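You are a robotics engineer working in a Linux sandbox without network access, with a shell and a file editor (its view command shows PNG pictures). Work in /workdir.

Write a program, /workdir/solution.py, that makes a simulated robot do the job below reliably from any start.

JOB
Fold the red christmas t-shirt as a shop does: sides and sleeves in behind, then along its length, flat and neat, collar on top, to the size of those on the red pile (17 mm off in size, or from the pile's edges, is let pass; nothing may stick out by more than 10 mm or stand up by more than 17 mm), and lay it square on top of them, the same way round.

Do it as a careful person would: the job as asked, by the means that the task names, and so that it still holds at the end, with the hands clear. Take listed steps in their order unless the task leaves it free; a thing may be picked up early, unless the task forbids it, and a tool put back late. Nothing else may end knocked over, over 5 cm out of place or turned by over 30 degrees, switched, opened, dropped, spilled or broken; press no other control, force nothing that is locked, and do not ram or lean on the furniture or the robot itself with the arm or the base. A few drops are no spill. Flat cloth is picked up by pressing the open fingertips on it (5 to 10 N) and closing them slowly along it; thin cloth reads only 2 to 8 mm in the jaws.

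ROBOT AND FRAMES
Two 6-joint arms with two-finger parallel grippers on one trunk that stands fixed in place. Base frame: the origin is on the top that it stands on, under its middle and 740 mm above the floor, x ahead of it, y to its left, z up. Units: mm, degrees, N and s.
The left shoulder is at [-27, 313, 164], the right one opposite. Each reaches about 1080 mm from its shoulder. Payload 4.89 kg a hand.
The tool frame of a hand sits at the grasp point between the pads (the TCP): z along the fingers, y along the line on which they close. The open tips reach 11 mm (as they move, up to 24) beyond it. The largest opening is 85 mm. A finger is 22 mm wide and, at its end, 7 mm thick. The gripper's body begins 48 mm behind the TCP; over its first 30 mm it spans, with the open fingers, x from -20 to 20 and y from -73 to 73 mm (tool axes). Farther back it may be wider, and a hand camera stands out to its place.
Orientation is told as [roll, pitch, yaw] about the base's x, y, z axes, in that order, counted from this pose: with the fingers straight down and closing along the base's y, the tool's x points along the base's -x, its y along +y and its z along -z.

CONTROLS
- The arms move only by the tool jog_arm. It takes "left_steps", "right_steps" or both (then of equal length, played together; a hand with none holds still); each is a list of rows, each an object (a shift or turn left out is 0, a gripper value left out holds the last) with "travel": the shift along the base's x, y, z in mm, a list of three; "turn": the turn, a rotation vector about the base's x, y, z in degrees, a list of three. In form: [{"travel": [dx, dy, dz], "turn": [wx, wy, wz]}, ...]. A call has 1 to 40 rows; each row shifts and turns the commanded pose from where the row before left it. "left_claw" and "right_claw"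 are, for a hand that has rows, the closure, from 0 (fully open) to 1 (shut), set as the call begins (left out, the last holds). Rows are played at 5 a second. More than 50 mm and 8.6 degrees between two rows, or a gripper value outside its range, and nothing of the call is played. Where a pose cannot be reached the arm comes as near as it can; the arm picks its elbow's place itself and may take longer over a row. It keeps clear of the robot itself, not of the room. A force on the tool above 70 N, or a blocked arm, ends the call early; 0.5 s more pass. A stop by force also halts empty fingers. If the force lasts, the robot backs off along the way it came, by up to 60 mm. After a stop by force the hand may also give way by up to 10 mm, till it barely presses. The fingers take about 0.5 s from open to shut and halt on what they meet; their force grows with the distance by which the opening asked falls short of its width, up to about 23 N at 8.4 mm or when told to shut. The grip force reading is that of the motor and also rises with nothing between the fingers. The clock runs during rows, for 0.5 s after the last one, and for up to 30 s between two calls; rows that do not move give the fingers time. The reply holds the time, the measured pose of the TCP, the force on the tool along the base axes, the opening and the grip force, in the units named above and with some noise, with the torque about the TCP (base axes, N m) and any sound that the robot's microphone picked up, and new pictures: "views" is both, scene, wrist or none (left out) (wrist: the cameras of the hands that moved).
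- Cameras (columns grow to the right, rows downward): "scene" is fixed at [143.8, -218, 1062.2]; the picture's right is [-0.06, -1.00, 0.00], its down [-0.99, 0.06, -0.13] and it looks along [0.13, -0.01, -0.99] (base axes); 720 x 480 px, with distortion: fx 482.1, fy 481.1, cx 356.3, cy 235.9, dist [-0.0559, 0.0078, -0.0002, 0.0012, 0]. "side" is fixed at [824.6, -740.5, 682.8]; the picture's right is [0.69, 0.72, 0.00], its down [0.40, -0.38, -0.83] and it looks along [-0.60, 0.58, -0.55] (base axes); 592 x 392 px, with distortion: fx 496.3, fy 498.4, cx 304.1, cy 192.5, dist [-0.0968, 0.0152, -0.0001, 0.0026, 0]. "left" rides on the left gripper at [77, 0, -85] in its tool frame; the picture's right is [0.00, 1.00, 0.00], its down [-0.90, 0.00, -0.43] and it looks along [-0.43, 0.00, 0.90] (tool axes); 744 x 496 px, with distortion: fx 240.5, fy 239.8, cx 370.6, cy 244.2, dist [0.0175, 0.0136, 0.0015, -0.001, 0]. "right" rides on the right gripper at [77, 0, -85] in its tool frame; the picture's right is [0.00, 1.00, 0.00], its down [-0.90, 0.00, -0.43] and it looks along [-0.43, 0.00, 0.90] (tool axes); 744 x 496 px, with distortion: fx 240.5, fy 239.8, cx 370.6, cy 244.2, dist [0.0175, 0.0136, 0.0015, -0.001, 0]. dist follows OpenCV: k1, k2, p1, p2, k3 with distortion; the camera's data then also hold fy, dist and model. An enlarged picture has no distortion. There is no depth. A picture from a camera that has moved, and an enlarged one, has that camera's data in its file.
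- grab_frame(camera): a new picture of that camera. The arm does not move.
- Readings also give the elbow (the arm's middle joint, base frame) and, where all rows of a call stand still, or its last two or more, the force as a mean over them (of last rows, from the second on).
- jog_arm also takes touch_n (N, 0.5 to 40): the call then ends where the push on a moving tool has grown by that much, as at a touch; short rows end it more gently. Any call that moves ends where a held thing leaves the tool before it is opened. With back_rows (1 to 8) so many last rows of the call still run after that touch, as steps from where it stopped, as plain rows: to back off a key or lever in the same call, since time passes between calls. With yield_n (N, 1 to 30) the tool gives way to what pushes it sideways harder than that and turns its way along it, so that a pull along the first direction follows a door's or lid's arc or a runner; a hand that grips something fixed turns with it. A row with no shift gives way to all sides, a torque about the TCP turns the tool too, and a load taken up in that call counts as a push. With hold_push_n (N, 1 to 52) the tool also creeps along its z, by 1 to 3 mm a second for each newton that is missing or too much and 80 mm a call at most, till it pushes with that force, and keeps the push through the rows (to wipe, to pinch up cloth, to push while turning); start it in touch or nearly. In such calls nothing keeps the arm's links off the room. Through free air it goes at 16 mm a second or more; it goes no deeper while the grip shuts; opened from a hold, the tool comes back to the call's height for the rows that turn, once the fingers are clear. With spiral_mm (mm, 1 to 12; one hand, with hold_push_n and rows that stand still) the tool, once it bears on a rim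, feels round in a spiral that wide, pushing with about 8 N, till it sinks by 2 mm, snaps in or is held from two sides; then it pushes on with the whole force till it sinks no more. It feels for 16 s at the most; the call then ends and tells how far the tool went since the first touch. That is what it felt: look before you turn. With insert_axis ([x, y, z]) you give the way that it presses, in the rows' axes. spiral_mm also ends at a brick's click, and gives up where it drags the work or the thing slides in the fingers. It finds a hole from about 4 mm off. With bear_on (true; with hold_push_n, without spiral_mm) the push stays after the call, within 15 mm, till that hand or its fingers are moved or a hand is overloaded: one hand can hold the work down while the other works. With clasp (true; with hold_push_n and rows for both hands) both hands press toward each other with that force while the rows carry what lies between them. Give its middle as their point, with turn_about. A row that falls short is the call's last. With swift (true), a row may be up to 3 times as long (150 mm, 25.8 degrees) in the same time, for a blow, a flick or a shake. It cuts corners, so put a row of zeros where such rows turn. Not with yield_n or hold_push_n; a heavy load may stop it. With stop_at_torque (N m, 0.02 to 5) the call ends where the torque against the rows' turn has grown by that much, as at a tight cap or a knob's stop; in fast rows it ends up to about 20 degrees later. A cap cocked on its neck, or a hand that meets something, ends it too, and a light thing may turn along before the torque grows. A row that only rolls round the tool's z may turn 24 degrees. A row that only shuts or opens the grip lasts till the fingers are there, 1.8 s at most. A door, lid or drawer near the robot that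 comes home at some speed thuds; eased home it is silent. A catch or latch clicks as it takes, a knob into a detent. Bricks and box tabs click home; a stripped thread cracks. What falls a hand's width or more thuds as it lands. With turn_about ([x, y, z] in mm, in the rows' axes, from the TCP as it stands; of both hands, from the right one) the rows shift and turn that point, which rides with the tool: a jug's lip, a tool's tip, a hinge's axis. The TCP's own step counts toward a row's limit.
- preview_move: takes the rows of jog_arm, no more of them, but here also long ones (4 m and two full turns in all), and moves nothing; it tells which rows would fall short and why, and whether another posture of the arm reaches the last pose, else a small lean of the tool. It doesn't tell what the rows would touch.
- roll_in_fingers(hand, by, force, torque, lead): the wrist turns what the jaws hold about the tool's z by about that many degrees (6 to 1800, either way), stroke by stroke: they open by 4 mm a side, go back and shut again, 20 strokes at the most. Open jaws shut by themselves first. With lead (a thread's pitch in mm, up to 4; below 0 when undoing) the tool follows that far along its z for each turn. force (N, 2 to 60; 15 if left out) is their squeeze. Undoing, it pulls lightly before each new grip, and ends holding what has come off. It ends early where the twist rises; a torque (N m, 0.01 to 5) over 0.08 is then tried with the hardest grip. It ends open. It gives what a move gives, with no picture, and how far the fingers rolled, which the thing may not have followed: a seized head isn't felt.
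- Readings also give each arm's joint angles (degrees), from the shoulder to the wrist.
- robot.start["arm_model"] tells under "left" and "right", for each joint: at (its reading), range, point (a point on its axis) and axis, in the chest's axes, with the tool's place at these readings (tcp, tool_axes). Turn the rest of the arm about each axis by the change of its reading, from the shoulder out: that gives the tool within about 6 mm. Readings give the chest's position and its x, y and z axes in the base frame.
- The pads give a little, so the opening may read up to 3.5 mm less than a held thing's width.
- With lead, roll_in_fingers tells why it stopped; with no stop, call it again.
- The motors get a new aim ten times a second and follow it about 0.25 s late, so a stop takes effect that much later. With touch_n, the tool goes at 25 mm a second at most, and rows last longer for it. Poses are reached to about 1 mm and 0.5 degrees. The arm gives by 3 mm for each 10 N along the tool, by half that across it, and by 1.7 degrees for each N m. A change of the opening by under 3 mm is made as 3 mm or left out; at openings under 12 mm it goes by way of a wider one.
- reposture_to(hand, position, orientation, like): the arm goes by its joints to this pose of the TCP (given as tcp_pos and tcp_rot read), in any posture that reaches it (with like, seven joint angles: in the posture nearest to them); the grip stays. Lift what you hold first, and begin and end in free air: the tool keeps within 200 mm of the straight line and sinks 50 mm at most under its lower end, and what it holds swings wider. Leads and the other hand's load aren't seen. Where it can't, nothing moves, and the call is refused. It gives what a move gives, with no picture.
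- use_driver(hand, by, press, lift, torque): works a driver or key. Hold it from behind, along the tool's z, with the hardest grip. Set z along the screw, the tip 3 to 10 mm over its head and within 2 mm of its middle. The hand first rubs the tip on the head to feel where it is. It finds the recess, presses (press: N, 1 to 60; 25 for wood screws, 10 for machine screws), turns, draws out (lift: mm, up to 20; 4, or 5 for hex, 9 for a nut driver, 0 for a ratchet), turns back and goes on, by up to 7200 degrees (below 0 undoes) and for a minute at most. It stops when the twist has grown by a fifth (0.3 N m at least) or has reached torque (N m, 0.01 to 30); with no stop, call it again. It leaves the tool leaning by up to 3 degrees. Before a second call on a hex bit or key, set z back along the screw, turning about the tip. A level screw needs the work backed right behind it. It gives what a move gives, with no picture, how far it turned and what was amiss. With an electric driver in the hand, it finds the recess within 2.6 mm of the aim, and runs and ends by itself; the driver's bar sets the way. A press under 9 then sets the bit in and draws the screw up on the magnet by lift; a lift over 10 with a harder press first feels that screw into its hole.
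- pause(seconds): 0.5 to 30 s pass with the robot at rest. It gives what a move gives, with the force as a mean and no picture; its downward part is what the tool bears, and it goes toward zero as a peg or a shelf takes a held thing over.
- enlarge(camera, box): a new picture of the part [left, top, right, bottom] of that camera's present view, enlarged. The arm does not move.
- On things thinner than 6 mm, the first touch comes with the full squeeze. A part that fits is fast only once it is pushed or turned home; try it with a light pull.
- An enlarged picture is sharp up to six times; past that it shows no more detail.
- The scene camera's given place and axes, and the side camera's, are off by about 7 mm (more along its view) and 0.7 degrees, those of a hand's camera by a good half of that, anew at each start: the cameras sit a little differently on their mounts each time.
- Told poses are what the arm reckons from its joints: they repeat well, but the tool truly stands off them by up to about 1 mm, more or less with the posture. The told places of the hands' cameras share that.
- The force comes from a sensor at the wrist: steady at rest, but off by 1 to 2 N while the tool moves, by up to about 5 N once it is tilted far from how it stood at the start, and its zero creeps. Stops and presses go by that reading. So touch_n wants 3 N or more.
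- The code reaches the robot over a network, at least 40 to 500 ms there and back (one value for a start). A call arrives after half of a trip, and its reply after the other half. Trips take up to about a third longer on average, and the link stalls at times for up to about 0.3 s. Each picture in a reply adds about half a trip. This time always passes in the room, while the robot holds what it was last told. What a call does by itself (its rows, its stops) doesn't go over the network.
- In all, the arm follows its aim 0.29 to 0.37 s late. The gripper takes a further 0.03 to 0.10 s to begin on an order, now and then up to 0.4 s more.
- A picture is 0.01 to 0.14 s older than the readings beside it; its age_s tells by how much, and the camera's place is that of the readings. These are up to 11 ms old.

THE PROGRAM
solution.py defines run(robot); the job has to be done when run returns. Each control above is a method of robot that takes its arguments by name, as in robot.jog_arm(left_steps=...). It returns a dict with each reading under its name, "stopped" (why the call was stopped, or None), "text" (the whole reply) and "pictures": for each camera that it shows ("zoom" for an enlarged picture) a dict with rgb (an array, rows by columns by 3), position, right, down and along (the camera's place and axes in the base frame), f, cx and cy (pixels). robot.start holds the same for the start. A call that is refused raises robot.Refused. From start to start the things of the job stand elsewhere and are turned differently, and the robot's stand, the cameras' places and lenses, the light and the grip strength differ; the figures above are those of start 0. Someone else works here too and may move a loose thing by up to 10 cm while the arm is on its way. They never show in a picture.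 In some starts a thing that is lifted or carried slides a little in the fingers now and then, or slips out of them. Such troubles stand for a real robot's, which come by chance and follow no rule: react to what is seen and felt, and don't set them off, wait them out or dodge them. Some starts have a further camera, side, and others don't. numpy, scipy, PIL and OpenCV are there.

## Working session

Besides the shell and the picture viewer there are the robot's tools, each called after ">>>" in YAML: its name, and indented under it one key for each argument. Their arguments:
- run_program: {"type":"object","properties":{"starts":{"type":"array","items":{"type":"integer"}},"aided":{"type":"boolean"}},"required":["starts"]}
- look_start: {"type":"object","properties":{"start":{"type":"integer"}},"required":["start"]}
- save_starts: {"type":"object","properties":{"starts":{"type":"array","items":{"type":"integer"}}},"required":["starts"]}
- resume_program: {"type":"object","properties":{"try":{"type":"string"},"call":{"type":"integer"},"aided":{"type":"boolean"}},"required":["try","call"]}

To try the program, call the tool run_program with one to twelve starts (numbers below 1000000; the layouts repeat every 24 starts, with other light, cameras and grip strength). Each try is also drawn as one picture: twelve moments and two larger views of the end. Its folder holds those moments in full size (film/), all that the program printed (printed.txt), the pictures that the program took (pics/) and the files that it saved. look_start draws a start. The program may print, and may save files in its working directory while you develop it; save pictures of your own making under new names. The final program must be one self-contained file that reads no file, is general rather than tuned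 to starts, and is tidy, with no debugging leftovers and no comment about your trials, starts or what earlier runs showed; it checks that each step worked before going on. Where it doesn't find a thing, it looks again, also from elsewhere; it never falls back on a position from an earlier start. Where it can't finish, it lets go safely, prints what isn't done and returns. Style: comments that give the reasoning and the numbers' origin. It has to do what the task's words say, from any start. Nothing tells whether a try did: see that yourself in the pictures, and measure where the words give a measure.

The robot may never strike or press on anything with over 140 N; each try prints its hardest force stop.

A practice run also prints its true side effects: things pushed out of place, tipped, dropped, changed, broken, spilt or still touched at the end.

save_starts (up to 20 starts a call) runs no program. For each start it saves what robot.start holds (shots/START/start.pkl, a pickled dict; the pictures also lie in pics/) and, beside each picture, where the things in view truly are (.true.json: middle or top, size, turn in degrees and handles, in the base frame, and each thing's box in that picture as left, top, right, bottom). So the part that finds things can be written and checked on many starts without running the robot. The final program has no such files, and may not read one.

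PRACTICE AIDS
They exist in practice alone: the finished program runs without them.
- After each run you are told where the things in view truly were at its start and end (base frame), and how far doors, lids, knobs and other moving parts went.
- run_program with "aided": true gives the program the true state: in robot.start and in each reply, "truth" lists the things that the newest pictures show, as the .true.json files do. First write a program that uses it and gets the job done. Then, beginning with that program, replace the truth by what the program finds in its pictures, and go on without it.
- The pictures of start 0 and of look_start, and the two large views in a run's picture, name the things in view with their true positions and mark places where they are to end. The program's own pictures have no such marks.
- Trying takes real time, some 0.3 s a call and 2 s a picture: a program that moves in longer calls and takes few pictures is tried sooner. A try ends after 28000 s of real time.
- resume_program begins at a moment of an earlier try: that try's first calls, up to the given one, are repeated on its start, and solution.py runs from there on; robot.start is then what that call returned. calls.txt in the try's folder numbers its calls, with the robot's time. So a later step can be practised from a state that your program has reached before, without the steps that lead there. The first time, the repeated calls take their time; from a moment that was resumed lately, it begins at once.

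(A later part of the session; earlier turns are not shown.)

```bash
cd /workdir && cat src/g_fold.py
```

```text
# ---------------------------------------------------------------------------
# Folding
# ---------------------------------------------------------------------------

def edge(sight, frame, side, rows):
    """How far from the frame's middle line the outline runs on one side (+1 or -1), at some w."""
    u, w = frame.local(sight.outline).T
    return np.array([np.max(side * u[np.abs(w - row) < 4], initial=0) for row in rows])


def fold_in(sight, frame, side, rows, expected):
    """How far from the frame's middle line a fold shows between two rows. A
    sleeve may lie across it, so the inner part of the outline counts."""
    if sight is None:
        return expected
    u, w = frame.local(sight.outline).T
    fold = (sight.seen & (side * sight.normals @ frame.right > 0.85) & (np.abs(side * u - expected) < 36)
            & (w > rows[0]) & (w < rows[1]))
    log("   fold_in", side, int(fold.sum()), side * u[fold][::2])  # DEV
    return np.percentile(np.r_[side * u[fold], [expected] * int(fold.sum() < 3)], 35)


def ends(outline, columns):
    """The least and the greatest w of an outline, at some u."""
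    u, w = outline.T
    crossings = [w[np.abs(u - column) < 6] for column in columns]
    if min(map(len, crossings)) < 2:
        raise Trouble("the shirt has an odd shape")
    return np.array([(some.min(), some.max()) for some in crossings]).T


def straight(rows, values):
    """The straight line through most of the values, as a function of w."""
    slope, offset = stats.theilslopes(values, rows, method="joint")[:2]
    return lambda w: offset + slope * np.asarray(w, float)


def pulled(frame, side, rows, pulls):
    """The frame after its middle line was drawn to one side by `pulls` at two rows."""
    first, second = frame(side * pulls, rows)
    axis = unit(second - first)
    return Frame(first - rows[0] * axis, axis)


def drag(arms, choice, thickness, force):
    """Press on the cloth at the choice's first waypoints and take it along to its last."""
    arms.press(choice, thickness, force)
    last = choice.way[-1].copy()
    for h in choice.hands:
        last[h, 2] = arms.poses[h, 2] + lowest(last[h], choice.gap) - lowest(arms.poses[h], choice.gap)
    try:
        arms.move({h: [last[h]] for h in choice.hands}, step=16)
    finally:
        arms.shift({h: (0, 0, 50) for h in choice.hands})


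def slide(arms, frame, goal, u, rows):
    """Press the fingertips on two places of the cloth and draw it from one frame to another."""
    yaw, turn = closing(frame.axis), wrap(angle(goal.axis) - angle(frame.axis))
    log("slide", (goal(u, rows) - frame(u, rows)).ravel(), np.array(u, float))  # DEV
    drag(arms, arms.choose([both(frame(u, rows), 0, yaw, give=SLIDING),
                            both(goal(u, rows), 0, yaw + turn, give=SLIDING)], 22), 1, 6.0)
    return goal


def persist(step, *args):
    """Repeat a step, each time with a deeper bite, while the fingers miss the cloth."""
    for deeper in (0, 4, 8):
        try:
            return step(*args, deeper)
        except Missed as why:
            print("Trying again:", why)
            log("TROUBLE", why, traceback.extract_tb(why.__traceback__)[1:][-4:])  # DEV
    raise Trouble("the cloth can't be caught")


# A side is held at the hem's corner and on the sleeve's upper edge, 26 mm beyond
# the trunk's width: the rest of the sleeve then hangs down outside and comes to
# lie on the flap, short of the fold.
SIDE_HOLDS = np.array([[HEM_CORNER[0] - 11, 10.0], [188.0, 355.5]])
SIDE_ROWS, SIDE_GAP = SIDE_HOLDS[:, 1], 30.0
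END_ZONES = ((12, 90), (330, 405))      # the rows by which a fold is judged for each of those holds
SLIDE_ROWS = np.array([60.0, 335.0])
SHORT = np.array([20.0, 17.0])          # a flap first stops this far short of its line, and is then trimmed by sight


class Folder:
    """Folds the shirt that lies face down. The table is too narrow for both
    its sides to be in reach at once, so it is slid to and fro."""

    def __init__(self, table, sight):
        self.table, self.arms, self.sight, self.frame = table, table.arms, sight, sight.frame
        self.far = int(np.sign(sight.frame.right[0]))

    def fold_sides(self):
        """The far side comes first: hanging over the table's edge, it would
        draw the shirt after it. Gives the frame of the strip that is left."""
        width = self.table.pile.size[0] - 1
        self.slide_in()
        # Once let go, a fold eases outwards by 3 mm; more if the shirt is
        # then drawn along by its flap, or if it lies over the other sleeve.
        eases = np.array([7, 9] if self.elbow_room(self.frame) < 174 else [3, 3])
        persist(self.fold_side, self.far, width / 2 - eases, None)
        self.look_again(-self.far)
        self.slide_out()
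        first = self.far_fold()
        log("first", first, eases)  # DEV
        if np.abs(first - width / 2).max() > 23 + 2 * self.arms.leeway():
            raise Trouble("the first fold lies too far from its line")
        persist(self.fold_side, -self.far, width - first - (2, 10), first)
        return self.frame

    def far_fold(self):
        return np.array([np.percentile(edge(self.sight, self.frame, self.far, np.arange(*zone, 8.0)), 70)
                         for zone in END_ZONES])

    def look_again(self, side):
        """Find the shirt near where it is expected, by one half of its trunk."""
        expected = self.frame
        self.sight = sight = self.table.shirt(expected(side * 30, 215), 340, name="half")
        half = (PATTERN[:, 0] * side > -60) & (PATTERN[:, 1] < 220)
        sight.fit((-np.inf, self.table.end), [expected])
        if sight.agreement(half) < 0.3:
            sight.fit((-np.inf, self.table.end), [expected] + [
                guess for guess in sight.guesses() if guess.axis @ expected.axis > 0.9
                and length(guess.origin - expected.origin) < 150])
        if sight.agreement(half) < 0.3:
            raise Trouble("the shirt does not lie flat any more")
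        self.frame = sight.frame
        log("half", sight.frame.local(expected.origin), float(wrap(angle(sight.frame.axis) - angle(expected.axis))), edge(sight, sight.frame, -side, np.arange(10, 400, 32)))  # DEV

    def slide_in(self):
        """Draw the flat shirt towards the robot, while its far side is out of reach."""
        for slack in (8, 20, 20):
            beyond = self.frame(self.far * SIDE_HOLDS[:, 0], SIDE_ROWS)[:, 0] - self.table.reach
            if beyond.max() < slack:
                return
            goal = pulled(self.frame, -self.far, SIDE_ROWS, np.maximum(beyond + 8, 0))
            self.frame = slide(self.arms, self.frame, goal, -self.far * 40, SLIDE_ROWS)
            self.look_again(self.far)

    def elbow_room(self, frame):
        """How well a hand reaches the near sleeve of a shirt that lies there. It has to lean by
        20 degrees at 165 mm from its base; by more straight ahead of it, or beside the robot."""
        hold = frame(*(SIDE_HOLDS[1] * (-self.far, 1)))
        return (length(hold - self.table.place(*BASES[0, :2]))
                - 0.3 * max(abs(hold[1]) - 360, 0) - 0.35 * max(170 - hold[0], 0))

    def roomier(self, frame):
        """The nearest frame in which the near sleeve is in easy reach: farther out,
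        then nearer to the pile. The far fold stays on the table, or its flap would fall open."""
        table, rows = self.table, np.array([0.0, 410.0])
        now, most = frame(0, rows), min(table.end - 90, table.wall - 135)
        for x in np.r_[np.arange(now[1, 0] - 40, most, 10), most]:
            xs = np.minimum(np.maximum((x, x + 40), now[:, 0]), most)
            frame = Frame((xs[0], now[0, 1]), table.place(xs[1] - xs[0], rows[1]))
            if self.elbow_room(frame) > 200:
                break
        for _ in range(8):
            nearer = Frame(frame(0, -5), frame.axis)
            if self.elbow_room(frame) > 200 or table.pile.distance(nearer(-self.far * np.arange(-90, 161, 10.0), 0)).min() < 30:
                break
            frame = nearer
        return frame

    def slide_out(self):
        """Draw the half-folded shirt away from the robot, till its near side is in reach."""
        for enough, least in ((180, 10), (160, 22), (160, 22)):
            frame, goal = self.frame, self.roomier(self.frame)
            if self.elbow_room(frame) > enough or self.elbow_room(goal) < self.elbow_room(frame) + least:
                return
            u = np.minimum(self.table.reach - 8 - goal(0, SLIDE_ROWS)[:, 0], 60)
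            self.frame = slide(self.arms, frame, goal, self.far * u, SLIDE_ROWS)
            self.look_again(-self.far)

    def side_way(self, frame, side, u, lines, deeper=0):
        """The best Choice for turning a side over from holds at u, and the frame afterwards."""
        # Closing drags the cloth outwards by most of the inner finger's way.
        goal, choices = pulled(frame, side, SIDE_ROWS, np.array([11.0, 8.0])), []
        # A hand can lean only across its jaws' line, so near its base the
        # jaws on the sleeve are twisted from across the shirt towards its length.
        for twist in (0, 25, 45, 60, 75):
            jaws, rows = heading(np.array([0.0, -twist])), SIDE_ROWS - (0, deeper + twist / 9)
            held_u, held_w = (np.c_[u, rows] - SIDE_GAP / 2 * jaws).T
            # Twisted jaws roll the fold farther in, by about 0.45 mm a degree.
            yaw, line = closing(frame(side * jaws[:, 0], jaws[:, 1]) - frame.origin), lines + SHORT + (0, 0.45 * twist)
            flap = held_u - line
            way = [both(frame(side * u, rows), 0, yaw, give=PINCHING), both(frame(side * (u + 4), held_w), 14, yaw)]
            # The flap rolls over in a low arc, drawn 6 mm longer to keep it smooth.
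            way += [both(goal(side * (line + out * flap), held_w + (0, 6)), z + up * np.minimum(0.8 * flap, 75), yaw)
                    for out, z, up in ((1, 14, 0), (0.5, 10, 0.7), (-0.1, 10, 1), (-0.7, 14, 0.5), (-1, 22, 0))]
            choices += [choice._replace(cost=choice.cost + twist / 15) for choice in self.arms.choices(way, SIDE_GAP)]
            if any(choice.cost < 4 + twist / 15 for choice in choices):
                break
        return min(choices, key=lambda choice: choice.cost, default=None), goal

    def fold_side(self, side, lines, opposite, deeper):
        """Turn one side over, so that the fold's outside comes to u = lines;
        `opposite` is where the other side's fold runs, if there is one."""
        if deeper:
            self.look_again(side)
        arms, sight, frame = self.arms, self.sight, self.frame
        u = np.array([np.median(edge(sight, frame, side, row + np.array([-6, 2, 10]))) for row in SIDE_ROWS]) - 11
        u = np.minimum(u - (deeper, 0), (np.inf, SIDE_HOLDS[1, 0]))
        u -= np.maximum(frame(side * u, SIDE_ROWS)[:, 0] - (self.table.end - 20), 0)
        if np.any(u < lines + 30):
            raise Trouble("a side of the shirt does not lie flat")
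        for nearer in (0, 12, 24):
            choice, goal = self.side_way(frame, side, u - (0, nearer), lines, deeper)
            if choice:
                break
        else:
            raise Trouble("a side of the shirt is out of reach")
        log("side", side, int(choice.cost), np.array(lines), u, nearer, goal.origin, float(angle(goal.axis)), choice.way[0, :, :6])  # DEV
        arms.pinch(choice, side * frame.right)
        arms.follow(choice.way[1:], step=25, rest=1)
        # The flap has stopped short. Each hand's camera shows how far the fold
        # has still to roll; the hand goes twice as far.
        shifts = {}
        for k, hand in enumerate(choice.hands):
            near = self.table.sight(self.table.view(hand), 8.0, goal(0, SIDE_ROWS[k]))
            # Where the fingers hide it, it has come nearer to them than expected.
            ahead = fold_in(near, goal, side, END_ZONES[k], lines[k] + SHORT[k] - 7) - lines[k]
            log("trim", k, float(ahead))  # DEV
            if opposite is not None and k == 0:
                # At the hem the other fold shows too, and tells how far the whole shirt has slid.
                ahead += (fold_in(near, goal, -side, END_ZONES[k], opposite[k]) - opposite[k]) / 2
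                log("trim+", float(ahead))  # DEV
            shifts[hand] = (*(-side * np.clip(2 * ahead, 0, 80) * goal.right), -9)
        arms.shift(shifts, step=14)
        arms.release()
        self.frame = goal

    def fold_length(self, frame, deeper):
        """Lay the hem on the shoulders. Gives the frame of the packet (at its
        fold, towards the collar), and the outline of its collar's end in that frame."""
        table, arms, gap, bite = self.table, self.arms, 34, 12 + deeper
        sight = table.shirt(frame(0, 215), 300, 6.0, "strip")
        # Cloth that hangs over the table's edge would slip off once the strip is drawn along.
        w = frame.local(sight.outline)[:, 1]
        beyond = np.array([sight.outline[half, 0].max(initial=0) for half in (w < 200, w > 200)]) - table.end
        log("beyond", beyond)  # DEV
        if beyond.max() > 4:
            goal = pulled(frame, -self.far, SLIDE_ROWS, np.clip(beyond + 15, 15, 45))
            frame = slide(arms, frame, goal, -self.far * 30, SLIDE_ROWS - (0, 45))
            sight = table.shirt(frame(0, 215), 300, 6.0, "strip")
        snap_sight(sight)  # DEV
        side_zoom(arms, "strip", frame(0, 290), 150)  # DEV
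        box = Box(sight.outline, frame.axis)
        frame, rows = Frame(box(0, -box.size[1] / 2), box.axis), np.arange(14, 390, 8.0)
        left, right = (edge(sight, frame, side, rows) for side in (-1, 1))
        log("strip", box.size, left[::4], right[::4], ends(frame.local(sight.outline), (-78, 78)))  # DEV
        # A strip that is a little bent needs a wider box than the packet will.
        if abs(box.size[0] - table.pile.size[0] - 7) > 17 + 2 * arms.leeway() or abs(box.size[1] - NECK[1]) > 40:
            raise Trouble("the sides are not folded to the pile's width")
        # The strip may be a little bent; the collar's half gives the packet its line.
        hem_middle = frame(np.median((right - left)[:5]) / 2, 0)
        frame = pulled(frame, 1, rows[[0, -1]], straight(rows[22:], (right - left)[22:] / 2)(rows[[0, -1]]))
        columns = np.array([-68.0, 68.0])
        grasps = frame.local(hem_middle)[0] + columns
        model = frame.local(sight.outline)
        held, shoulders = ends(model, grasps)[0] + bite + gap / 2, ends(model, (-70, 70))[1].min()
        # The hem's edge unrolls 29 mm beyond the fingers. It has to end 12 to 28 mm
        # short of the shoulders, for a pinch there to catch both halves; within
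        # that, the fold goes where the packet gets the pile's length in the end.
        landing = 2 * (model[:, 1].max() - table.pile.size[1] - 16) - held.mean()
        landing = np.clip(landing, shoulders - 29 - 28, shoulders - 29 - 12)
        line = (held.mean() + landing) / 2
        flap = line - held
        # Drawn towards the pile's side, the collar comes away from the arm's base.
        # The first 25 mm of that only take up slack.
        pull = min(table.side * frame(0, shoulders)[1] - 235, table.side * frame(0, line)[1] - table.border - 55)
        pull = max(pull + 25, gap / 2 + 8)
        low, yaw = table.top + 30 if pull > 40 else 25, closing(frame.axis)

        def arc(goal, points):
            return [both(goal(1.03 * columns, line + out * flap), z, yaw) for out, z in points]

        goal, descent = Frame(frame(0, -pull), frame.axis), ((0.8, 65), (1, 20))
        choice = arms.choose([both(frame(grasps, held - gap / 2), 0, yaw, give=PINCHING),
                              both(frame(grasps, held - gap / 2 + 4), low, yaw)]
                             + arc(goal, ((-1 + 0.002 * low, low), (-0.4, 115), (0.3, 115), *descent)), gap)
        arms.pinch(choice, -frame.axis, 2)
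        arms.follow(choice.way[1:-2], step=30, rest=1)
        # Half way over, a hand's camera shows where the pull has left the collar.
        last, part, best = choice.way[-2:].copy(), model[:, 1] > shoulders - 90, 0.45
        for hand in (int(table.side < 0), int(table.side > 0)):
            collar = table.sight(table.view(hand), 6.0, goal(0, 370))
            found, share = collar.find(model, part, goal) if collar else (goal, 0)
            if collar: snap("arc", collar.view, 6.0, goal(0, 300), 200, [goal(*model.T)], [(p, (0, 255, 0)) for p in found(*model[part].T)])  # DEV
            log("arc", pull, landing, shoulders, share, goal.local(found(0, 400)), float(wrap(angle(found.axis) - angle(goal.axis))))  # DEV
            if share > best:
                best, better = share, found
            if best > 0.7:
                break
        if best > 0.45:
            last[..., :2], goal = better(*np.moveaxis(goal.local(last[..., :2]), -1, 0)), better
        arms.follow(last, step=30)
        arms.release(50 * goal.axis)
        return Frame(goal(0, line), goal.axis), model - (0, line)
```

```bash
cd /workdir && cat src/g_stack.py; PAT="strip|packet|aside|drag|inspect|TRUTH|TROUBLE|EXC|RESULT|first|carry" sh rep.sh 032 154 153 159 158 155 | cut -c1-140
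```

```text
# ---------------------------------------------------------------------------
# Stacking
# ---------------------------------------------------------------------------

TOUCHING = (0, 0, 0, 8, 10, 40)
BOTH_HALVES = 5.0               # the packet's halves together read more in the jaws; one alone reads less
TREE_W = -57.0                  # the tree's place on the pile at which the collar is flush with the one below


class Stacker:
    """Lays the folded packet on the pile. It lies face down, its hem's half on
    top; `model` is the outline of the strip that it was folded from."""

    def __init__(self, table, frame, model):
        self.table, self.arms, self.frame, self.model = table, table.arms, frame, model
        self.sight = self.size = self.sides = None

    def measure(self):
        """Find the packet's frame, its size, and the sides of its collar's half."""
        table, model = self.table, self.model
        self.sight = sight = table.shirt(self.frame(0, 115), 250, 14.0, "packet")
        box = Box(sight.outline, self.frame.axis)
        self.frame, self.size = Frame(box(0, -box.size[1] / 2), box.axis), box.size
        over = box.size - table.pile.size
        # The hem's half may lie a little askew and hide the sides of the other.
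        top = model[:, 1].max()
        found, share = sight.find(model, model[:, 1] > top - 45, Frame(self.frame(0, box.size[1] - top), box.axis))
        u = self.frame.local(found(*model[np.abs(model[:, 1] - top + 55) < 12].T))[:, 0]
        self.sides = np.array([-edge(sight, self.frame, -1, [box.size[1] - 55])[0], edge(sight, self.frame, 1, [box.size[1] - 55])[0]])
        log("packet", box.size, self.sides, share, np.array([u.min(), u.max()]), *(edge(sight, self.frame, s, np.arange(10, 200, 32)) for s in (-1, 1)))  # DEV
        snap("packet", sight.view, 14.0, box.origin, 160, [], [(p, (0, 255, 0)) for p in found(*model[model[:, 1] > top - 75].T)])  # DEV
        side_zoom(self.arms, "packet", self.frame(0, 115), 150)  # DEV
        if share > 0.5:
            self.sides = np.array([max(self.sides[0], u.min()), min(self.sides[1], u.max())])
        # The pile's rounded edges make it look 8 mm smaller than it is, and this
        # packet will lose some of its length when it is turned over.
        leeway = 2 * self.arms.leeway()
        if np.any(np.abs(over - (7, 13)) > np.array([9, 23]) + leeway) or np.ptp(self.sides) < box.size[0] - 35 - leeway:
            raise Trouble("the packet is not of the pile's size")

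    def lay(self, deeper):
        """Turn the packet over on to the pile, from where both its corners are in easy reach."""
        table, far = self.table, np.sign(self.frame.right[0])
        self.measure()
        beyond = self.frame(self.sides - (-20, 20), self.size[1])[:, 0].max() - min(table.reach + 4, table.wall - 110)
        if beyond > 0:
            goal = Frame(self.frame(-far * (beyond + 10), 0), self.frame.axis)
            self.frame = slide(self.arms, self.frame, goal, -40 * far, np.array([45.0, 175.0]))
            self.measure()
        self.carry(deeper)

    def early(self):
        """Where the collar goes towards the robot, the wrists may have to lean back.
        That swings the packet forwards, so the hands start by this much farther back."""
        return 35 * max(-self.table.pile.axis[0], 0)

    def way(self, inset, deeper):
        """The hands' way from the packet to the pile, and their opening."""
        table, pile, frame = self.table, self.table.pile, self.frame
        columns = self.sides + (inset, -inset)
        fold, shoulder = ends(frame.local(self.sight.outline), columns)
        # The hem ends where the strip's length runs out; the fold's bend takes 22 mm of it.
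        hem = fold + np.ptp(ends(self.model, columns), axis=0) - (shoulder - fold) - 22
        # One finger stands on the table 7 mm off the shoulder, the other 22 mm inside the hem.
        gap = np.clip((shoulder - hem).max() + 7 + 22, 58, 66) + deeper
        held = shoulder + 7 - gap
        log("   holds", fold, shoulder, hem, float(gap))  # DEV
        turn, yaw = wrap(angle(-pile.axis) - angle(frame.axis)), closing(frame.axis)
        top, back = table.top + 7, -pile.size[1] / 2
        way = [both(frame(columns, held + gap / 2), 0, yaw, 8 * frame.axis, PINCHING)]
        way += [both(frame(columns, w), z, yaw, give=give) for w, z, give in (
            (held - 30, 75, HOLDING), (held - 75, 150, ALOFT), (held - 120, top + 200, ALOFT))]
        way += [both(spanning((frame(0, 60) + pile(0, back - 25)) / 2, angle(frame.right) + turn / 2, np.ptp(columns)),
                     top + 200, yaw + turn / 2, give=ALOFT)]
        # The packet hangs about 150 mm deep. Its fold is let down behind the pile's edge, and
        # the hands draw it taut over that edge. A corner that is held farther from the fold goes
        # higher while it hangs and farther once it lies; its jaws take up two thirds of that.
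        early, longer = self.early(), (held - held.mean()) / 3
        way += [both(pile(-1.03 * columns, back + w + lying * longer), top + z + (1 - lying) * longer, yaw + turn, give=give)
                for w, z, lying, give in ((-18 - early, 195, 0, ALOFT), (-14 - early, 138, 0, TOUCHING),
                                          (26 - early / 2, 120, 0.3, TOUCHING), (85, 80, 0.7, ALOFT), (138, 22, 1, HOLDING))]
        return way, gap

    def plan(self, deeper):
        """A way that the robot's own check passes. Beside an arm's base there
        is little room, and the hands may have to hold nearer together."""
        arms = self.arms
        for inset, margin in ((19, 14), (30, 14), (19, 26), (30, 26), (30, 40)):
            way, gap = self.way(inset, deeper)
            choices = [c for behind in (False, True) for c in arms.choices(way, gap, None, True, margin, behind)]
            for choice, more in itertools.product(sorted(choices, key=lambda c: c.cost)[:2], (0, 8, 18)):
                if more:
                    choice.way[..., :6] = make_room(choice.way, [gap, gap], arms.walls, False, margin + more)[0]
                with contextlib.suppress(Trouble):
                    if arms.in_reach([*arms.approach(choice), *choice.way[1:, :, :6]]):
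                        log("carry", inset, margin, more, int(choice.cost), *[f.local(f.origin + choice.way[k, :, 4:6]).round().astype(int).tolist() for k, f in ((0, Frame((0, 0), -self.frame.axis)), (6, self.table.pile), (7, self.table.pile), (8, self.table.pile), (9, self.table.pile))], choice.way[6:8, :, 3].ravel())  # DEV
                        return choice
        raise Trouble("there is no free way to the pile")

    def pick_up(self, choice):
        """Take the packet by its corners at the collar, through both its halves, so that it hangs closed."""
        arms, axis, way = self.arms, self.frame.axis, choice.way[:, :, :6].copy()
        arms.press(choice, 0, 8.5)
        # A torque about the fingertips tells that the outer one has not yet come down on the table.
        for _ in range(2):
            target, high = arms.poses.copy(), [arms.reading(h, "wrist_torque")[:2] @ self.frame.right < -0.05 for h in (0, 1)]
            log("   torque", [np.round(arms.reading(h, "wrist_torque")[:2] @ self.frame.right, 2) for h in (0, 1)])  # DEV
            if not any(high):
                break
            target[high, 4:] += 3 * axis
            arms.play([target])
        arms.sweep(choice.hands, choice.gap, -axis)
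        way[0], first = arms.poses, [arms.reading(h, "finger_gap").item() for h in (0, 1)]
        if arms.holds(BOTH_HALVES):
            arms.play(way[1:2], step=25, rest=2)
        log("behind", first, [arms.reading(h, "finger_gap").item() for h in (0, 1)], int(choice.gap))  # DEV
        if not arms.holds(BOTH_HALVES):
            arms.play([way[0] + (0, 0, 16, 0, 0, 0)], step=25)
            arms.release(60 * axis)
            raise Missed("the fingers caught only one half of the packet")

    def carry(self, deeper):
        """Lay the packet face up on the pile, fold first."""
        arms, pile, choice = self.arms, self.table.pile, self.plan(deeper)
        way = choice.way.copy()
        way[-1, :, 2] += [lowest(pose, 0) for pose in way[-1]]
        self.pick_up(choice)
        arms.play(way[2:5, :, :6], step=35)
        arms.check_hold(BOTH_HALVES - 1.7)
        # Leaning wrists swing the fold by about 0.7 mm a degree. Now that their
        # lean is known, the hands make up for it, as far as there is room behind.
        pinches = heading(way[7, :, 3])
        aside = 0.65 * np.mean((pinches @ pile.right) * (pinches * way[7, :, 4:6]).sum(1))
        ahead = np.clip(self.early() - np.clip(12 - 0.8 * np.mean(way[7, :, 4:6] @ pile.axis), 0, 36), -10, 20)
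        log("aside", float(aside), float(ahead))  # DEV
        mended = way[5:].copy()
        mended[..., :2] += (np.outer((1, 1, 1, 0.5, 0), aside * pile.right)
                            + np.outer((1, 1, 0.5, 0, 0), ahead * pile.axis))[:, None]
        poses = way[5:, :, :6]
        with contextlib.suppress(Trouble):
            poses = arms.plan(dict(enumerate(zip(*mended))))[0]
        arms.play(poses[:1], step=35, rest=2)
        arms.check_hold(BOTH_HALVES - 1.7)
        arms.play(poses[1:], step=25, rest=1)
        side_zoom(arms, "held", (*pile.origin, 50), 150)  # DEV
        # The held edges stand between the jaws; a stroke just above the packet lays them down.
        arms.release(55 * pile.axis, 30, rise=10)


class Inspection:
    """How the shirt lies on the pile, as seen from straight above."""

    def __init__(self, table):
        pile, z = table.pile, table.top + 14
        view = table.look(pile.origin + (10, 0), 300)
        loops = outlines(view.red(z), 3000)
        if not loops:
            raise Trouble("the pile is not to be seen")
        self.outline = pile.local(max(loops, key=lambda loop: depth_in(loop, pile.origin)))
        # How far each place of the outline lies beyond the pile's left, back, right and front edge.
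        self.beyond = np.c_[-self.outline, self.outline] - np.tile(pile.size / 2, 2)
        self.excess = self.beyond.max(0)
        # Behind a packet that lies too far forward, the pile's own tree may show too.
        trees = [pile.local(tree) for tree in view.trees(table.top + 22) if pile.distance(tree) < 30]
        self.tree = max(trees, key=lambda tree: tree[1], default=None)
        log("inspect", self.excess, np.array(trees), float(self.flaw()), float(self.askew()), np.array(self.bulge()))  # DEV
        snap("final", view, z, pile.origin, 160, [pile.corners(4)])  # DEV
        log_truth(table)  # DEV
        save_final(table, view)  # DEV

    def flaw(self):
        """By how many mm the worst measure is past its limit; below 0 if all is well.
        The pile looks 4 mm smaller all round than it is, and 10 mm may stick out. Red on
        red shows no edge that falls short. But the packet's width is known, the tree
        stands for the collar, and the fold has to show behind the pile."""
        if self.tree is None:
            return np.inf
        (u, w), back = self.tree - (0, TREE_W), self.excess[1]
        return max(self.excess.max() - 14, abs(u) - 26, -w - 12, -back, -6 - w - back)

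    def askew(self):
        """By how much the fold sticks out more on the right than on the left."""
        left, right = (self.beyond[side * self.outline[:, 0] > 45, 1].max(initial=0) for side in (-1, 1))
        return right - left

    def bulge(self):
        """The side (-1 or 1) that sticks out more, the w at which it does, and
        by how much it exceeds the other side there, or else what does no harm."""
        k = 0 if self.excess[0] > self.excess[2] else 2
        w = self.outline[self.beyond[:, k].argmax(), 1]
        return k - 1, w, self.excess[k] - self.beyond[np.abs(self.outline[:, 1] - w) < 50, 2 - k].max(initial=7)


def nudge(table, start, shift=(0, 0), turn=0.0, force=3.0, gap=OPEN):
    """Set the open fingertips lightly on the shirt on the pile, and move them along it."""
    arms, pile = table.arms, table.pile
    log("drag", np.array(start, float), np.array(shift, float), float(turn))  # DEV
    way = [[at(pile(*place), table.top, closing(pile.right) + yaw, give=(0, 0, 0, 10, 20, 3))]
           for place, yaw in ((start, 0), (np.add(start, shift), turn))]
    with contextlib.suppress(Trouble):
        drag(arms, arms.choose(way, gap), 20, force)


def next_pull(seen, slack):
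    """The pull that the shirt on the pile needs most, as nudge takes it; or None
    if it lies within `slack` mm of where it should."""
    if seen.tree is None:
        return None
    w, (_, back, _, front), (side, row, aside) = seen.tree[1] - TREE_W, seen.excess, seen.bulge()
    # The fold rolls along by a third of the upper half's way. It is drawn in as far
    # as the collar has room, but can't be drawn back once it is out of sight.
    ahead = min(-w, 2.5 * back) if w > -12 else -w
    ahead = max(ahead, min(3 * (back - 8), 11 - front, 16 - w))
    # Cloth follows only a pull, so it is taken at the end towards which it has to go.
    # It follows by half of the way or more, so it is brought up in several pulls.
    if ahead > 20 or (ahead > slack >= aside):
        return (np.clip(1.5 * seen.askew(), -25, 25), seen.tree[1] + 105), (0, min(5 + 1.15 * ahead, 45)), 0
    if aside > slack:
        return ((12 * side, np.clip(row, -72, 55)), (-side * min(8 + 1.6 * aside, 28), 0),
                np.clip(0.3 * seen.askew(), -6, 6))
    if front > max(back + 2, slack + 6):
        return seen.tree - (0, 15), (0, -front), 0
    return None


def square_up(table):
    """Turning the packet over has left its upper half short, the collar curled and
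    the fold puffed up. Open fingertips put that right; gives the last Inspection."""
    seen = Inspection(table)
    for pulls, slack in ((6, 4), (3, 6)):
        for _ in range(pulls):
            pull = next_pull(seen, slack)
            if pull is None:
                break
            nudge(table, *pull)
            seen = Inspection(table)
        if seen.tree is None:
            break
        # The collar is patted down, and the fold at its sides and in its middle.
        nudge(table, (0, seen.tree[1] + 148), (0, 4))
        log_truth(table)  # DEV
        nudge(table, (0, -85), force=4.5)
        nudge(table, (0, -82), force=7.0, gap=30)
        seen = Inspection(table)
        if seen.flaw() < 0 or next_pull(seen, 6) is None:
            break
    side_zoom(table.arms, "final", (*table.pile.origin, 50), 150)  # DEV
    log("RESULT", float(seen.flaw()))  # DEV
    return seen
== 154
first [89.5, 85.8] [7, 9]
strip [187, 435.2]
packet [192.2, 232.9] [-92, 90.2] 0.98 [-88.6, 88.9]
packet [190.9, 233.3] [-93.6, 95] 0.96 [-85.6, 91.8]
carry 19 14 0 104 [[-2, -6], [18, -5]] [[-5, 29], [-37, -23]] [[-4, 27], [-31, -22]] [[-6, 26], [-38, -25]] [[-7, 28], [-37, -23]] [-64, 94,
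aside -7.6 -9.7
inspect [-4, 23.5, 26.9, -0.5] [[16.2, -83.1]] 14.1 -7.3 [1, -110.8, 19.9]
TRUTH corners [[-75, -119], [105, -87], [77, 92], [-85, 59]] thick 60.0 neck [7.2, 62.6]
drag [-11, 21.9] [0, 35] 0.0
inspect [-4.5, 13.2, 24.2, -1.3] [[17.1, -69.2]] 10.2 0.98 [1, -106.5, 17.2]
TRUTH corners [[-76, -111], [105, -86], [91, 92], [-74, 84]] thick 53.0 neck [11.4, 84]
drag [12, -72] [-28, 0] 0.29
inspect [-0.6, 13.4, 18.8, -0.8] [[1.9, -70.1]] 4.8 -2.4 [1, -39, 11.8]
TRUTH corners [[-80, -114], [97, -96], [91, 89], [-75, 84]] thick 47.0 neck [9.1, 81.8]
drag [12, -39] [-26.8, 0] -0.72
inspect [9.4, 14.8, 15.5, -0.9] [[-8.3, -69.1]] 1.53 -5.0 [1, -24.6, 6.1]
TRUTH corners [[-87, -116], [91, -100], [90, 86], [-85, 85]] thick 46.0 neck [0.2, 79.6]
drag [12, -24.6] [-17.7, 0] -1.51
inspect [12.8, 15.4, 14.9, -0.8] [[-10.9, -68.9]] 1.41 -6.7 [1, -17.1, 2.1]
TRUTH corners [[-88, -117], [90, -100], [90, 86], [-88, 83]] thick 45.0 neck [-3.9, 78.3]
drag [-10.1, 36.1] [0, 18.7] 0.0
inspect [11.5, 12.7, 15.2, -0.7] [[-9.4, -62.8]] 1.23 -5.7 [1, -22.7, 3.8]
TRUTH corners [[-89, -112], [91, -99], [91, 86], [-92, 86]] thick 45.0 neck [-6, 89.5]
drag [-8.5, 42.2] [0, 18.4] 0.0
inspect [10.1, 10.7, 15.6, -0] [[-7.9, -55.9]] 1.55 -5.9 [1, -21.2, 5.4]
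TRUTH corners [[-87, -111], [90, -98], [91, 86], [-93, 88]] thick 44.0 neck [-6.4, 95.3]
drag [0, 92.1] [0, 4] 0.0
TRUTH corners [[-87, -109], [91, -97], [91, 87], [-94, 88]] thick 44.0 neck [-7.8, 97.1]
drag [0, -85] [0, 0] 0.0
drag [0, -82] [0, 0] 0.0
inspect [10.1, 10.2, 14.9, -0.4] [[-5.9, -55.8]] 0.89 -4.5 [1, -18.3, 4.8]
TRUTH corners [[-87, -112], [91, -103], [91, 87], [-94, 88]] thick 40.0 neck [-8.2, 96.2]
drag [-6.8, 49.2] [0, 12.6] 0.0
inspect [9.3, 8.8, 15.5, 0.7] [[-6, -51.3]] 1.52 -4.8 [1, -22.3, 6.2]
TRUTH corners [[-87, -109], [90, -100], [91, 87], [-95, 90]] thick 43.0 neck [-8.2, 98.5]
drag [12, -22.3] [-17.9, 0] -1.44
inspect [15.3, 10, 14.8, -0.2] [[-14.2, -49.3]] 1.27 -9.3 [-1, -14.9, 0.5]
TRUTH corners [[-90, -111], [86, -94], [90, 87], [-96, 91]] thick 41.0 neck [-9.6, 95.8]
drag [0, 98.7] [0, 4] 0.0
TRUTH corners [[-89, -112], [87, -94], [91, 87], [-96, 91]] thick 40.0 neck [-10.9, 97.6]
drag [0, -85] [0, 0] 0.0
drag [0, -82] [0, 0] 0.0
inspect [14.1, 10, 14.9, -0.2] [[-10.5, -51.9]] 0.86 -9.2 [1, -23.2, 0.7]
TRUTH corners [[-89, -112], [91, -92], [91, 87], [-96, 91]] thick 37.0 neck [-10.9, 97.6]
RESULT 0.86
first [93.5, 101.4] [7, 9]
strip [179.5, 432.2]
== 153
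first [88.7, 87] [3, 3]
strip [184.9, 444.9]
packet [196.4, 232.1] [-95.5, 95.1] 0.79 [-86.2, 86]
carry 19 14 0 31 [[-11, -9], [9, -6]] [[-3, 15], [-9, -28]] [[-6, 15], [-13, -31]] [[-11, 14], [-34, -34]] [[-12, 13], [-36, -32]] [91, 91, 
aside -6.2 -10.0
inspect [9.2, 7.3, 11.3, -1.4] [[0.8, -82.1]] 13.1 -7.3 [1, -22.7, 4.3]
TRUTH corners [[-93, -107], [96, -97], [89, 96], [-85, 102]] thick 43.0 neck [3, 85]
drag [-10.9, 22.9] [0, 33.8] 0.0
inspect [9.3, 1.3, 12.6, -1.3] [[-1.4, -70.4]] 6.1 -1.28 [1, -32.1, 4.4]
TRUTH corners [[-96, -102], [95, -94], [91, 96], [-95, 101]] thick 37.0 neck [0, 98]
drag [12, -32.1] [-15, 0] -0.39
inspect [14.2, 1.3, 9.5, -1.4] [[-7.2, -68]] 3.7 -1.26 [-1, 9.8, 4.8]
TRUTH corners [[-97, -103], [92, -94], [91, 96], [-95, 101]] thick 37.0 neck [-2, 95]
drag [-12, 9.8] [15.6, 0] -0.38
inspect [11, -0.2, 10.1, -1.2] [[-2.6, -69.3]] 6.6 0.0 [-1, 28.6, 0.9]
TRUTH corners [[-97, -102], [94, -96], [92, 97], [-95, 101]] thick 36.0 neck [1, 95]
drag [0, 35.7] [0, 19.2] 0.0
inspect [10.8, -1.7, 10.8, -1.2] [[-4.5, -65.9]] 4.6 0.0 [1, 53.9, 0]
TRUTH corners [[-97, -100], [93, -94], [92, 98], [-95, 102]] thick 36.0 neck [1, 101]
drag [0, 82.1] [0, 4] 0.0
TRUTH corners [[-98, -100], [93, -94], [92, 98], [-96, 103]] thick 36.0 neck [2, 103]
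drag [0, -85] [0, 0] 0.0
drag [0, -82] [0, 0] 0.0
inspect [9.4, -0.2, 10.7, -1.2] [[-3.6, -64]] 1.17 0.0 [1, 48.9, 1.3]
TRUTH corners [[-96, -101], [91, -97], [92, 98], [-96, 102]] thick 34.0 neck [2, 102]
RESULT 1.17
first [87.1, 68.7] [3, 3]
strip [192.6, 436.9]
packet [214.5, 229.4] [-107.2, 107.1] 0.62 [-86.4, 87.1]
TROUBLE the packet is not of the pile's size ['attempt:20
TROUBLE a move ended early: stopped in row 13 (left hand)
== 159
first [83.6, 85.5] [7, 9]
strip [186.6, 448.1]
packet [197.9, 233.4] [-96.7, 97.3] 0.95 [-82.8, 94.7]
TROUBLE the packet is not of the pile's size ['attempt:20
first [93.1, 102.3] [7, 9]
strip [200.3, 435.2]
packet [201.6, 233.3] [-97.7, 82.1] 1.0 [-96.9, 82.8]
TROUBLE the packet is not of the pile's size ['attempt:20
first [91.5, 92.6] [7, 9]
strip [184.5, 437]
packet [185.9, 232.7] [-91.8, 87.4] 1.0 [-91.1, 87.9]
packet [184.9, 234.9] [-90.4, 91.8] 1.0 [-87.8, 91.2]
carry 19 14 0 28 [[-9, -8], [10, -8]] [[-1, 23], [-9, -27]] [[-2, 22], [-14, -28]] [[-6, 19], [-27, -34]] [[-9, 15], [-31, -32]] [94, 99, 98
aside -5.2 -10.0
inspect [4.8, 14.8, 4.5, -0.7] [[6.5, -65.1]] 0.83 -8.7 [-1, 46.1, -2.2]
TRUTH corners [[-86, -105], [90, -109], [73, 106], [-91, 63]] thick 50.0 neck [-12.2, 89]
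drag [-13.1, 39.9] [0, 18.4] 0.0
== 158
first [94.1, 93.9] [3, 3]
strip [187.9, 443]
packet [183.4, 234.1] [-90.6, 91.7] 1.0 [-94.5, 93.1]
carry 19 14 0 99 [[-14, -9], [8, -6]] [[-24, 55], [-36, 67]] [[-17, 45], [-20, 58]] [[-14, 32], [-14, 44]] [[-12, 22], [-10, 34]] [99, 110, 
aside -12.5 0.0
inspect [0.6, 27.9, 5.1, -1.1] [[10.3, -90.5]] 21.5 -3.9 [1, -75.4, -1.9]
TRUTH corners [[-81, -136], [91, -132], [87, 69], [-92, 57]] thick 35.0 neck [7.2, 67.9]
drag [-5.9, 14.5] [0, 43.5] 0.0
inspect [0.9, 23.7, 5.7, -1] [[10.4, -66.3]] 9.7 -1.35 [1, -26.6, -1.3]
TRUTH corners [[-84, -126], [90, -126], [87, 82], [-84, 73]] thick 33.0 neck [9.6, 86]
drag [-2, 38.7] [0, 18.8] 0.0
inspect [1.4, 21.9, 5.2, -2] [[9.9, -63.5]] 7.9 0.47 [1, -24.4, -1.8]
TRUTH corners [[-84, -124], [89, -125], [86, 84], [-78, 82]] thick 34.0 neck [9.8, 90.1]
drag [0.7, 41.5] [0, 20] 0.0
inspect [0.8, 18.4, 6.1, -1] [[10.1, -55.3]] 4.4 0.48 [1, -120.3, -0.9]
TRUTH corners [[-84, -119], [90, -117], [62, 112], [-80, 85]] thick 34.0 neck [9.6, 96.4]
drag [0.7, 49.7] [0, 18.8] 0.0
inspect [0.8, 16.1, 6.4, 3.3] [[9.4, -49.2]] 2.1 -1.9 [1, -112.9, -0.6]
TRUTH corners [[-84, -114], [91, -114], [62, 117], [-81, 87]] thick 34.0 neck [8.2, 102.1]
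drag [-2.8, 55.8] [0, 13.9] 0.0
inspect [0.9, 14, 6.3, 5] [[9.5, -45.6]] -0.04 -2.2 [1, -110.6, -0.7]
TRUTH corners [[-85, -111], [90, -111], [62, 118], [-80, 93]] thick 34.0 neck [8.1, 105.2]
drag [-3.2, 59.4] [0, 10.3] 0.0
inspect [0.9, 13.4, 5.8, 5.9] [[9.4, -44.8]] -0.63 -1.98 [1, -108.7, -1.2]
TRUTH corners [[-85, -111], [90, -111], [63, 119], [-80, 94]] thick 34.0 neck [8.4, 106.2]
drag [0, 103.2] [0, 4] 0.0
TRUTH corners [[-85, -112], [90, -112], [63, 119], [-80, 94]] thick 34.0 neck [8.1, 105.2]
drag [0, -85] [0, 0] 0.0
drag [0, -82] [0, 0] 0.0
inspect [1.5, 15.1, 5.3, 6.1] [[10.1, -47.4]] 1.1 -1.48 [1, -112.8, -1.7]
TRUTH corners [[-84, -115], [90, -113], [61, 118], [-80, 93]] thick 34.0 neck [7.2, 102.4]
RESULT 1.1
first [92.2, 89.3] [3, 3]
strip [186.3, 442.9]
packet [190.4, 228.3] [-93.6, 91.3] 0.89 [-91.4, 80.1]
carry 19 14 0 104 [[-21, -5], [16, -6]] [[-16, 75], [-26, 58]] [[-12, 62], [-15, 48]] [[-10, 45], [-13, 35]] [[-8, 32], [-11, 28]] [-69, 112
aside -8.6 0.0
inspect [3, 25.8, 6.6, -1.3] [[16.4, -95]] 26.0 -0.43 [1, 44.5, -0.4]
TRUTH corners [[-84, -111], [88, -125], [90, 72], [-79, 72]] thick 59.0 neck [24.6, 39.5]
drag [-0.6, 10] [0, 45] 0.0
inspect [3.5, 23.7, 6.4, -1.5] [[16.3, -74.5]] 9.7 7.5 [1, 9.3, -0.6]
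TRUTH corners [[-81, -109], [88, -123], [86, 86], [-80, 74]] thick 41.0 neck [17.8, 85.5]
drag [11.3, 30.5] [0, 25.2] 0.0
inspect [4.2, 19.3, 6.3, -1.3] [[17.4, -63.1]] 5.3 9.2 [1, 20.1, -0.7]
TRUTH corners [[-80, -103], [89, -119], [85, 93], [-76, 83]] thick 40.0 neck [16.3, 94.4]
drag [13.8, 41.9] [0, 19.1] 0.0
inspect [3, 13.5, 6.4, 4] [[17.7, -53.6]] -0.47 10.6 [1, 8.7, -0.6]
TRUTH corners [[-85, -92], [89, -113], [87, 95], [-76, 88]] thick 41.0 neck [16.5, 98.5]
drag [15.8, 51.4] [0, 13] 0.0
inspect [3.1, 13.7, 6.8, 5.8] [[19, -50.1]] -0.27 9.4 [1, 21, -0.2]
TRUTH corners [[-84, -90], [89, -111], [86, 97], [-69, 95]] thick 41.0 neck [15.5, 101.9]
drag [14, 54.9] [0, 11] 0.0
inspect [3.1, 12.4, 7.1, 7.4] [[19.1, -48.2]] -1.6 7.3 [1, 27, 0.1]
TRUTH corners [[-84, -89], [90, -109], [70, 115], [-70, 98]] thick 41.0 neck [16.1, 103.8]
drag [0, 99.8] [0, 4] 0.0
TRUTH corners [[-85, -89], [90, -109], [71, 115], [-70, 98]] thick 41.0 neck [15.4, 105.1]
drag [0, -85] [0, 0] 0.0
drag [0, -82] [0, 0] 0.0
inspect [4.4, 11.6, 7.1, 8] [[18.5, -47.9]] -2.4 9.8 [1, 26.6, 0.1]
TRUTH corners [[-85, -94], [89, -112], [70, 115], [-70, 97]] thick 38.0 neck [14.8, 103.2]
RESULT -2.4
== 155
first [87.3, 86.7] [7, 9]
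strip [184.4, 436.6]
packet [193.5, 232.5] [-94.6, 96.4] 0.96 [-84.1, 90.8]
carry 19 14 0 35 [[-10, -8], [10, -8]] [[-4, 13], [-14, -38]] [[-4, 14], [-21, -41]] [[-5, 12], [-34, -43]] [[-10, 13], [-34, -33]] [96, 97,
aside -8.1 -10.0
inspect [-2, 11.9, 23.1, -1.3] [[17.3, -78]] 9.1 -9.3 [1, -96.3, 16.1]
TRUTH corners [[-63, -107], [110, -93], [95, 100], [-87, 50]] thick 57.0 neck [2.4, 44]
drag [-13.9, 27] [0, 29.1] 0.0
inspect [-2.1, 3, 22.6, -1.7] [[17.6, -67.7]] 8.6 -1.81 [1, -93.8, 15.6]
TRUTH corners [[-63, -101], [111, -91], [100, 99], [-79, 74]] thick 44.0 neck [4.2, 83.1]
drag [12, -72] [-28, 0] -0.54
inspect [-1.2, 1.7, 20, -1.4] [[0.5, -70.7]] 6.0 0.26 [1, 40.8, 13]
TRUTH corners [[-66, -104], [98, -94], [101, 95], [-81, 77]] thick 38.0 neck [3, 82.2]
drag [12, 40.8] [-28, 0] 0.08
inspect [11.7, 1, 17.2, -1.8] [[-1.3, -69.1]] 5.0 0.85 [1, 45.5, 5.5]
TRUTH corners [[-73, -99], [101, -88], [101, 95], [-98, 71]] thick 39.0 neck [-12.7, 85.2]
drag [12, 45.5] [-16.7, 0] 0.25
inspect [16.5, 1.7, 17.4, -1.7] [[-3.3, -67]] 3.4 -1.7 [1, -30.8, 7.5]
TRUTH corners [[-74, -99], [101, -86], [101, 95], [-96, 77]] thick 40.0 neck [-20.5, 87.2]
drag [12, -30.8] [-20, 0] -0.51
inspect [20.1, 2, 17.3, -1.7] [[-9, -63.4]] 6.1 -2.0 [-1, 51.4, 4.6]
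TRUTH corners [[-74, -101], [103, -80], [101, 95], [-95, 85]] thick 43.0 neck [-25.6, 86.8]
drag [-12, 51.4] [15.4, 0] -0.61
inspect [18.9, 2.2, 18.2, -1.7] [[-7, -63.9]] 4.9 -2.2 [-1, 46.6, 0.7]
TRUTH corners [[-74, -101], [104, -80], [103, 95], [-94, 86]] thick 42.0 neck [-24.3, 89.6]
drag [0, 84.1] [0, 4] 0.0
TRUTH corners [[-74, -100], [105, -81], [103, 95], [-94, 86]] thick 41.0 neck [-24.3, 89.6]
drag [0, -85] [0, 0] 0.0
drag [0, -82] [0, 0] 0.0
inspect [19.8, 3.4, 17.9, -1.6] [[-5.7, -64.6]] 5.8 -3.4 [-1, 51.5, 2.2]
TRUTH corners [[-73, -102], [104, -82], [103, 95], [-102, 77]] thick 38.0 neck [-25.5, 87.8]
drag [-5, 40.4] [0, 13.8] 0.0
inspect [19, 3, 18.2, -1.4] [[-6.4, -58.6]] 5.0 -2.6 [-1, 56.3, 1.2]
TRUTH corners [[-66, -105], [104, -81], [103, 95], [-101, 80]] thick 39.0 neck [-25, 91.7]
drag [0, 89.4] [0, 4] 0.0
TRUTH corners [[-66, -105], [104, -81], [103, 95], [-101, 80]] thick 39.0 neck [-25, 91.7]
drag [0, -85] [0, 0] 0.0
drag [0, -82] [0, 0] 0.0
inspect [18.7, 2.5, 18.6, -1.7] [[-4.9, -60.1]] 4.7 -2.5 [-1, 48.4, 0.3]
TRUTH corners [[-73, -100], [104, -81], [103, 96], [-102, 79]] thick 38.0 neck [-25.1, 90.7]
RESULT 4.7
first [92.3, 84.4] [3, 3]
strip [187.7, 440.2]
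packet [191.8, 227.8] [-94, 95.8] 0.84 [-86.5, 88.8]
carry 19 14 0 37 [[-10, -9], [9, -7]] [[-4, 14], [-16, -39]] [[-5, 13], [-21, -42]] [[-8, 12], [-34, -44]] [[-12, 11], [-35, -32]] [96, 97, 
aside -8.7 -10.0
inspect [6.8, 11.9, 10.5, -1.9] [[4.2, -81.8]] 12.8 0.87 [1, 12.1, 3.5]
TRUTH corners [[-92, -115], [85, -115], [93, 92], [-92, 90]] thick 34.0 neck [17.9, 80.4]
drag [1.3, 23.2] [0, 33.6] 0.0
inspect [7, 7.7, 10.6, -1.8] [[6.2, -64.4]] -3.4 0.92 [1, 15.8, 3.6]
TRUTH corners [[-90, -106], [84, -110], [95, 93], [-94, 91]] thick 35.0 neck [18.9, 88.4]
drag [1.4, 40.6] [0, 13.5] 0.0
inspect [7.1, 6.2, 10.7, -2.5] [[5.6, -63.2]] -3.3 -0.29 [1, 14.1, 3.6]
TRUTH corners [[-89, -105], [84, -109], [95, 93], [-94, 91]] thick 35.0 neck [18.2, 90.5]
drag [-0.4, 41.8] [0, 12.1] 0.0
inspect [6.9, 5.5, 10.8, -1.6] [[5.8, -61.8]] -3.2 -0.06 [1, 14.8, 3.8]
TRUTH corners [[-89, -104], [84, -108], [95, 93], [-94, 91]] thick 34.0 neck [18.5, 93.4]
drag [-0.1, 43.2] [0, 10.5] 0.0
inspect [7.2, 4.9, 10.5, -1.9] [[5.4, -60.4]] -3.5 -0.51 [1, 16.7, 3.3]
TRUTH corners [[-89, -104], [85, -107], [95, 92], [-94, 90]] thick 35.0 neck [16.8, 95.7]
drag [0, 87.6] [0, 4] 0.0
TRUTH corners [[-89, -103], [85, -107], [95, 92], [-95, 90]] thick 35.0 neck [16.9, 96.7]
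drag [0, -85] [0, 0] 0.0
drag [0, -82] [0, 0] 0.0
inspect [6.8, 4.4, 10.5, -1.7] [[4.9, -61.5]] -3.5 0.44 [1, 16.7, 3.5]
TRUTH corners [[-89, -107], [84, -109], [95, 92], [-94, 90]] thick 33.0 neck [16.8, 95.7]
RESULT -3.5
```

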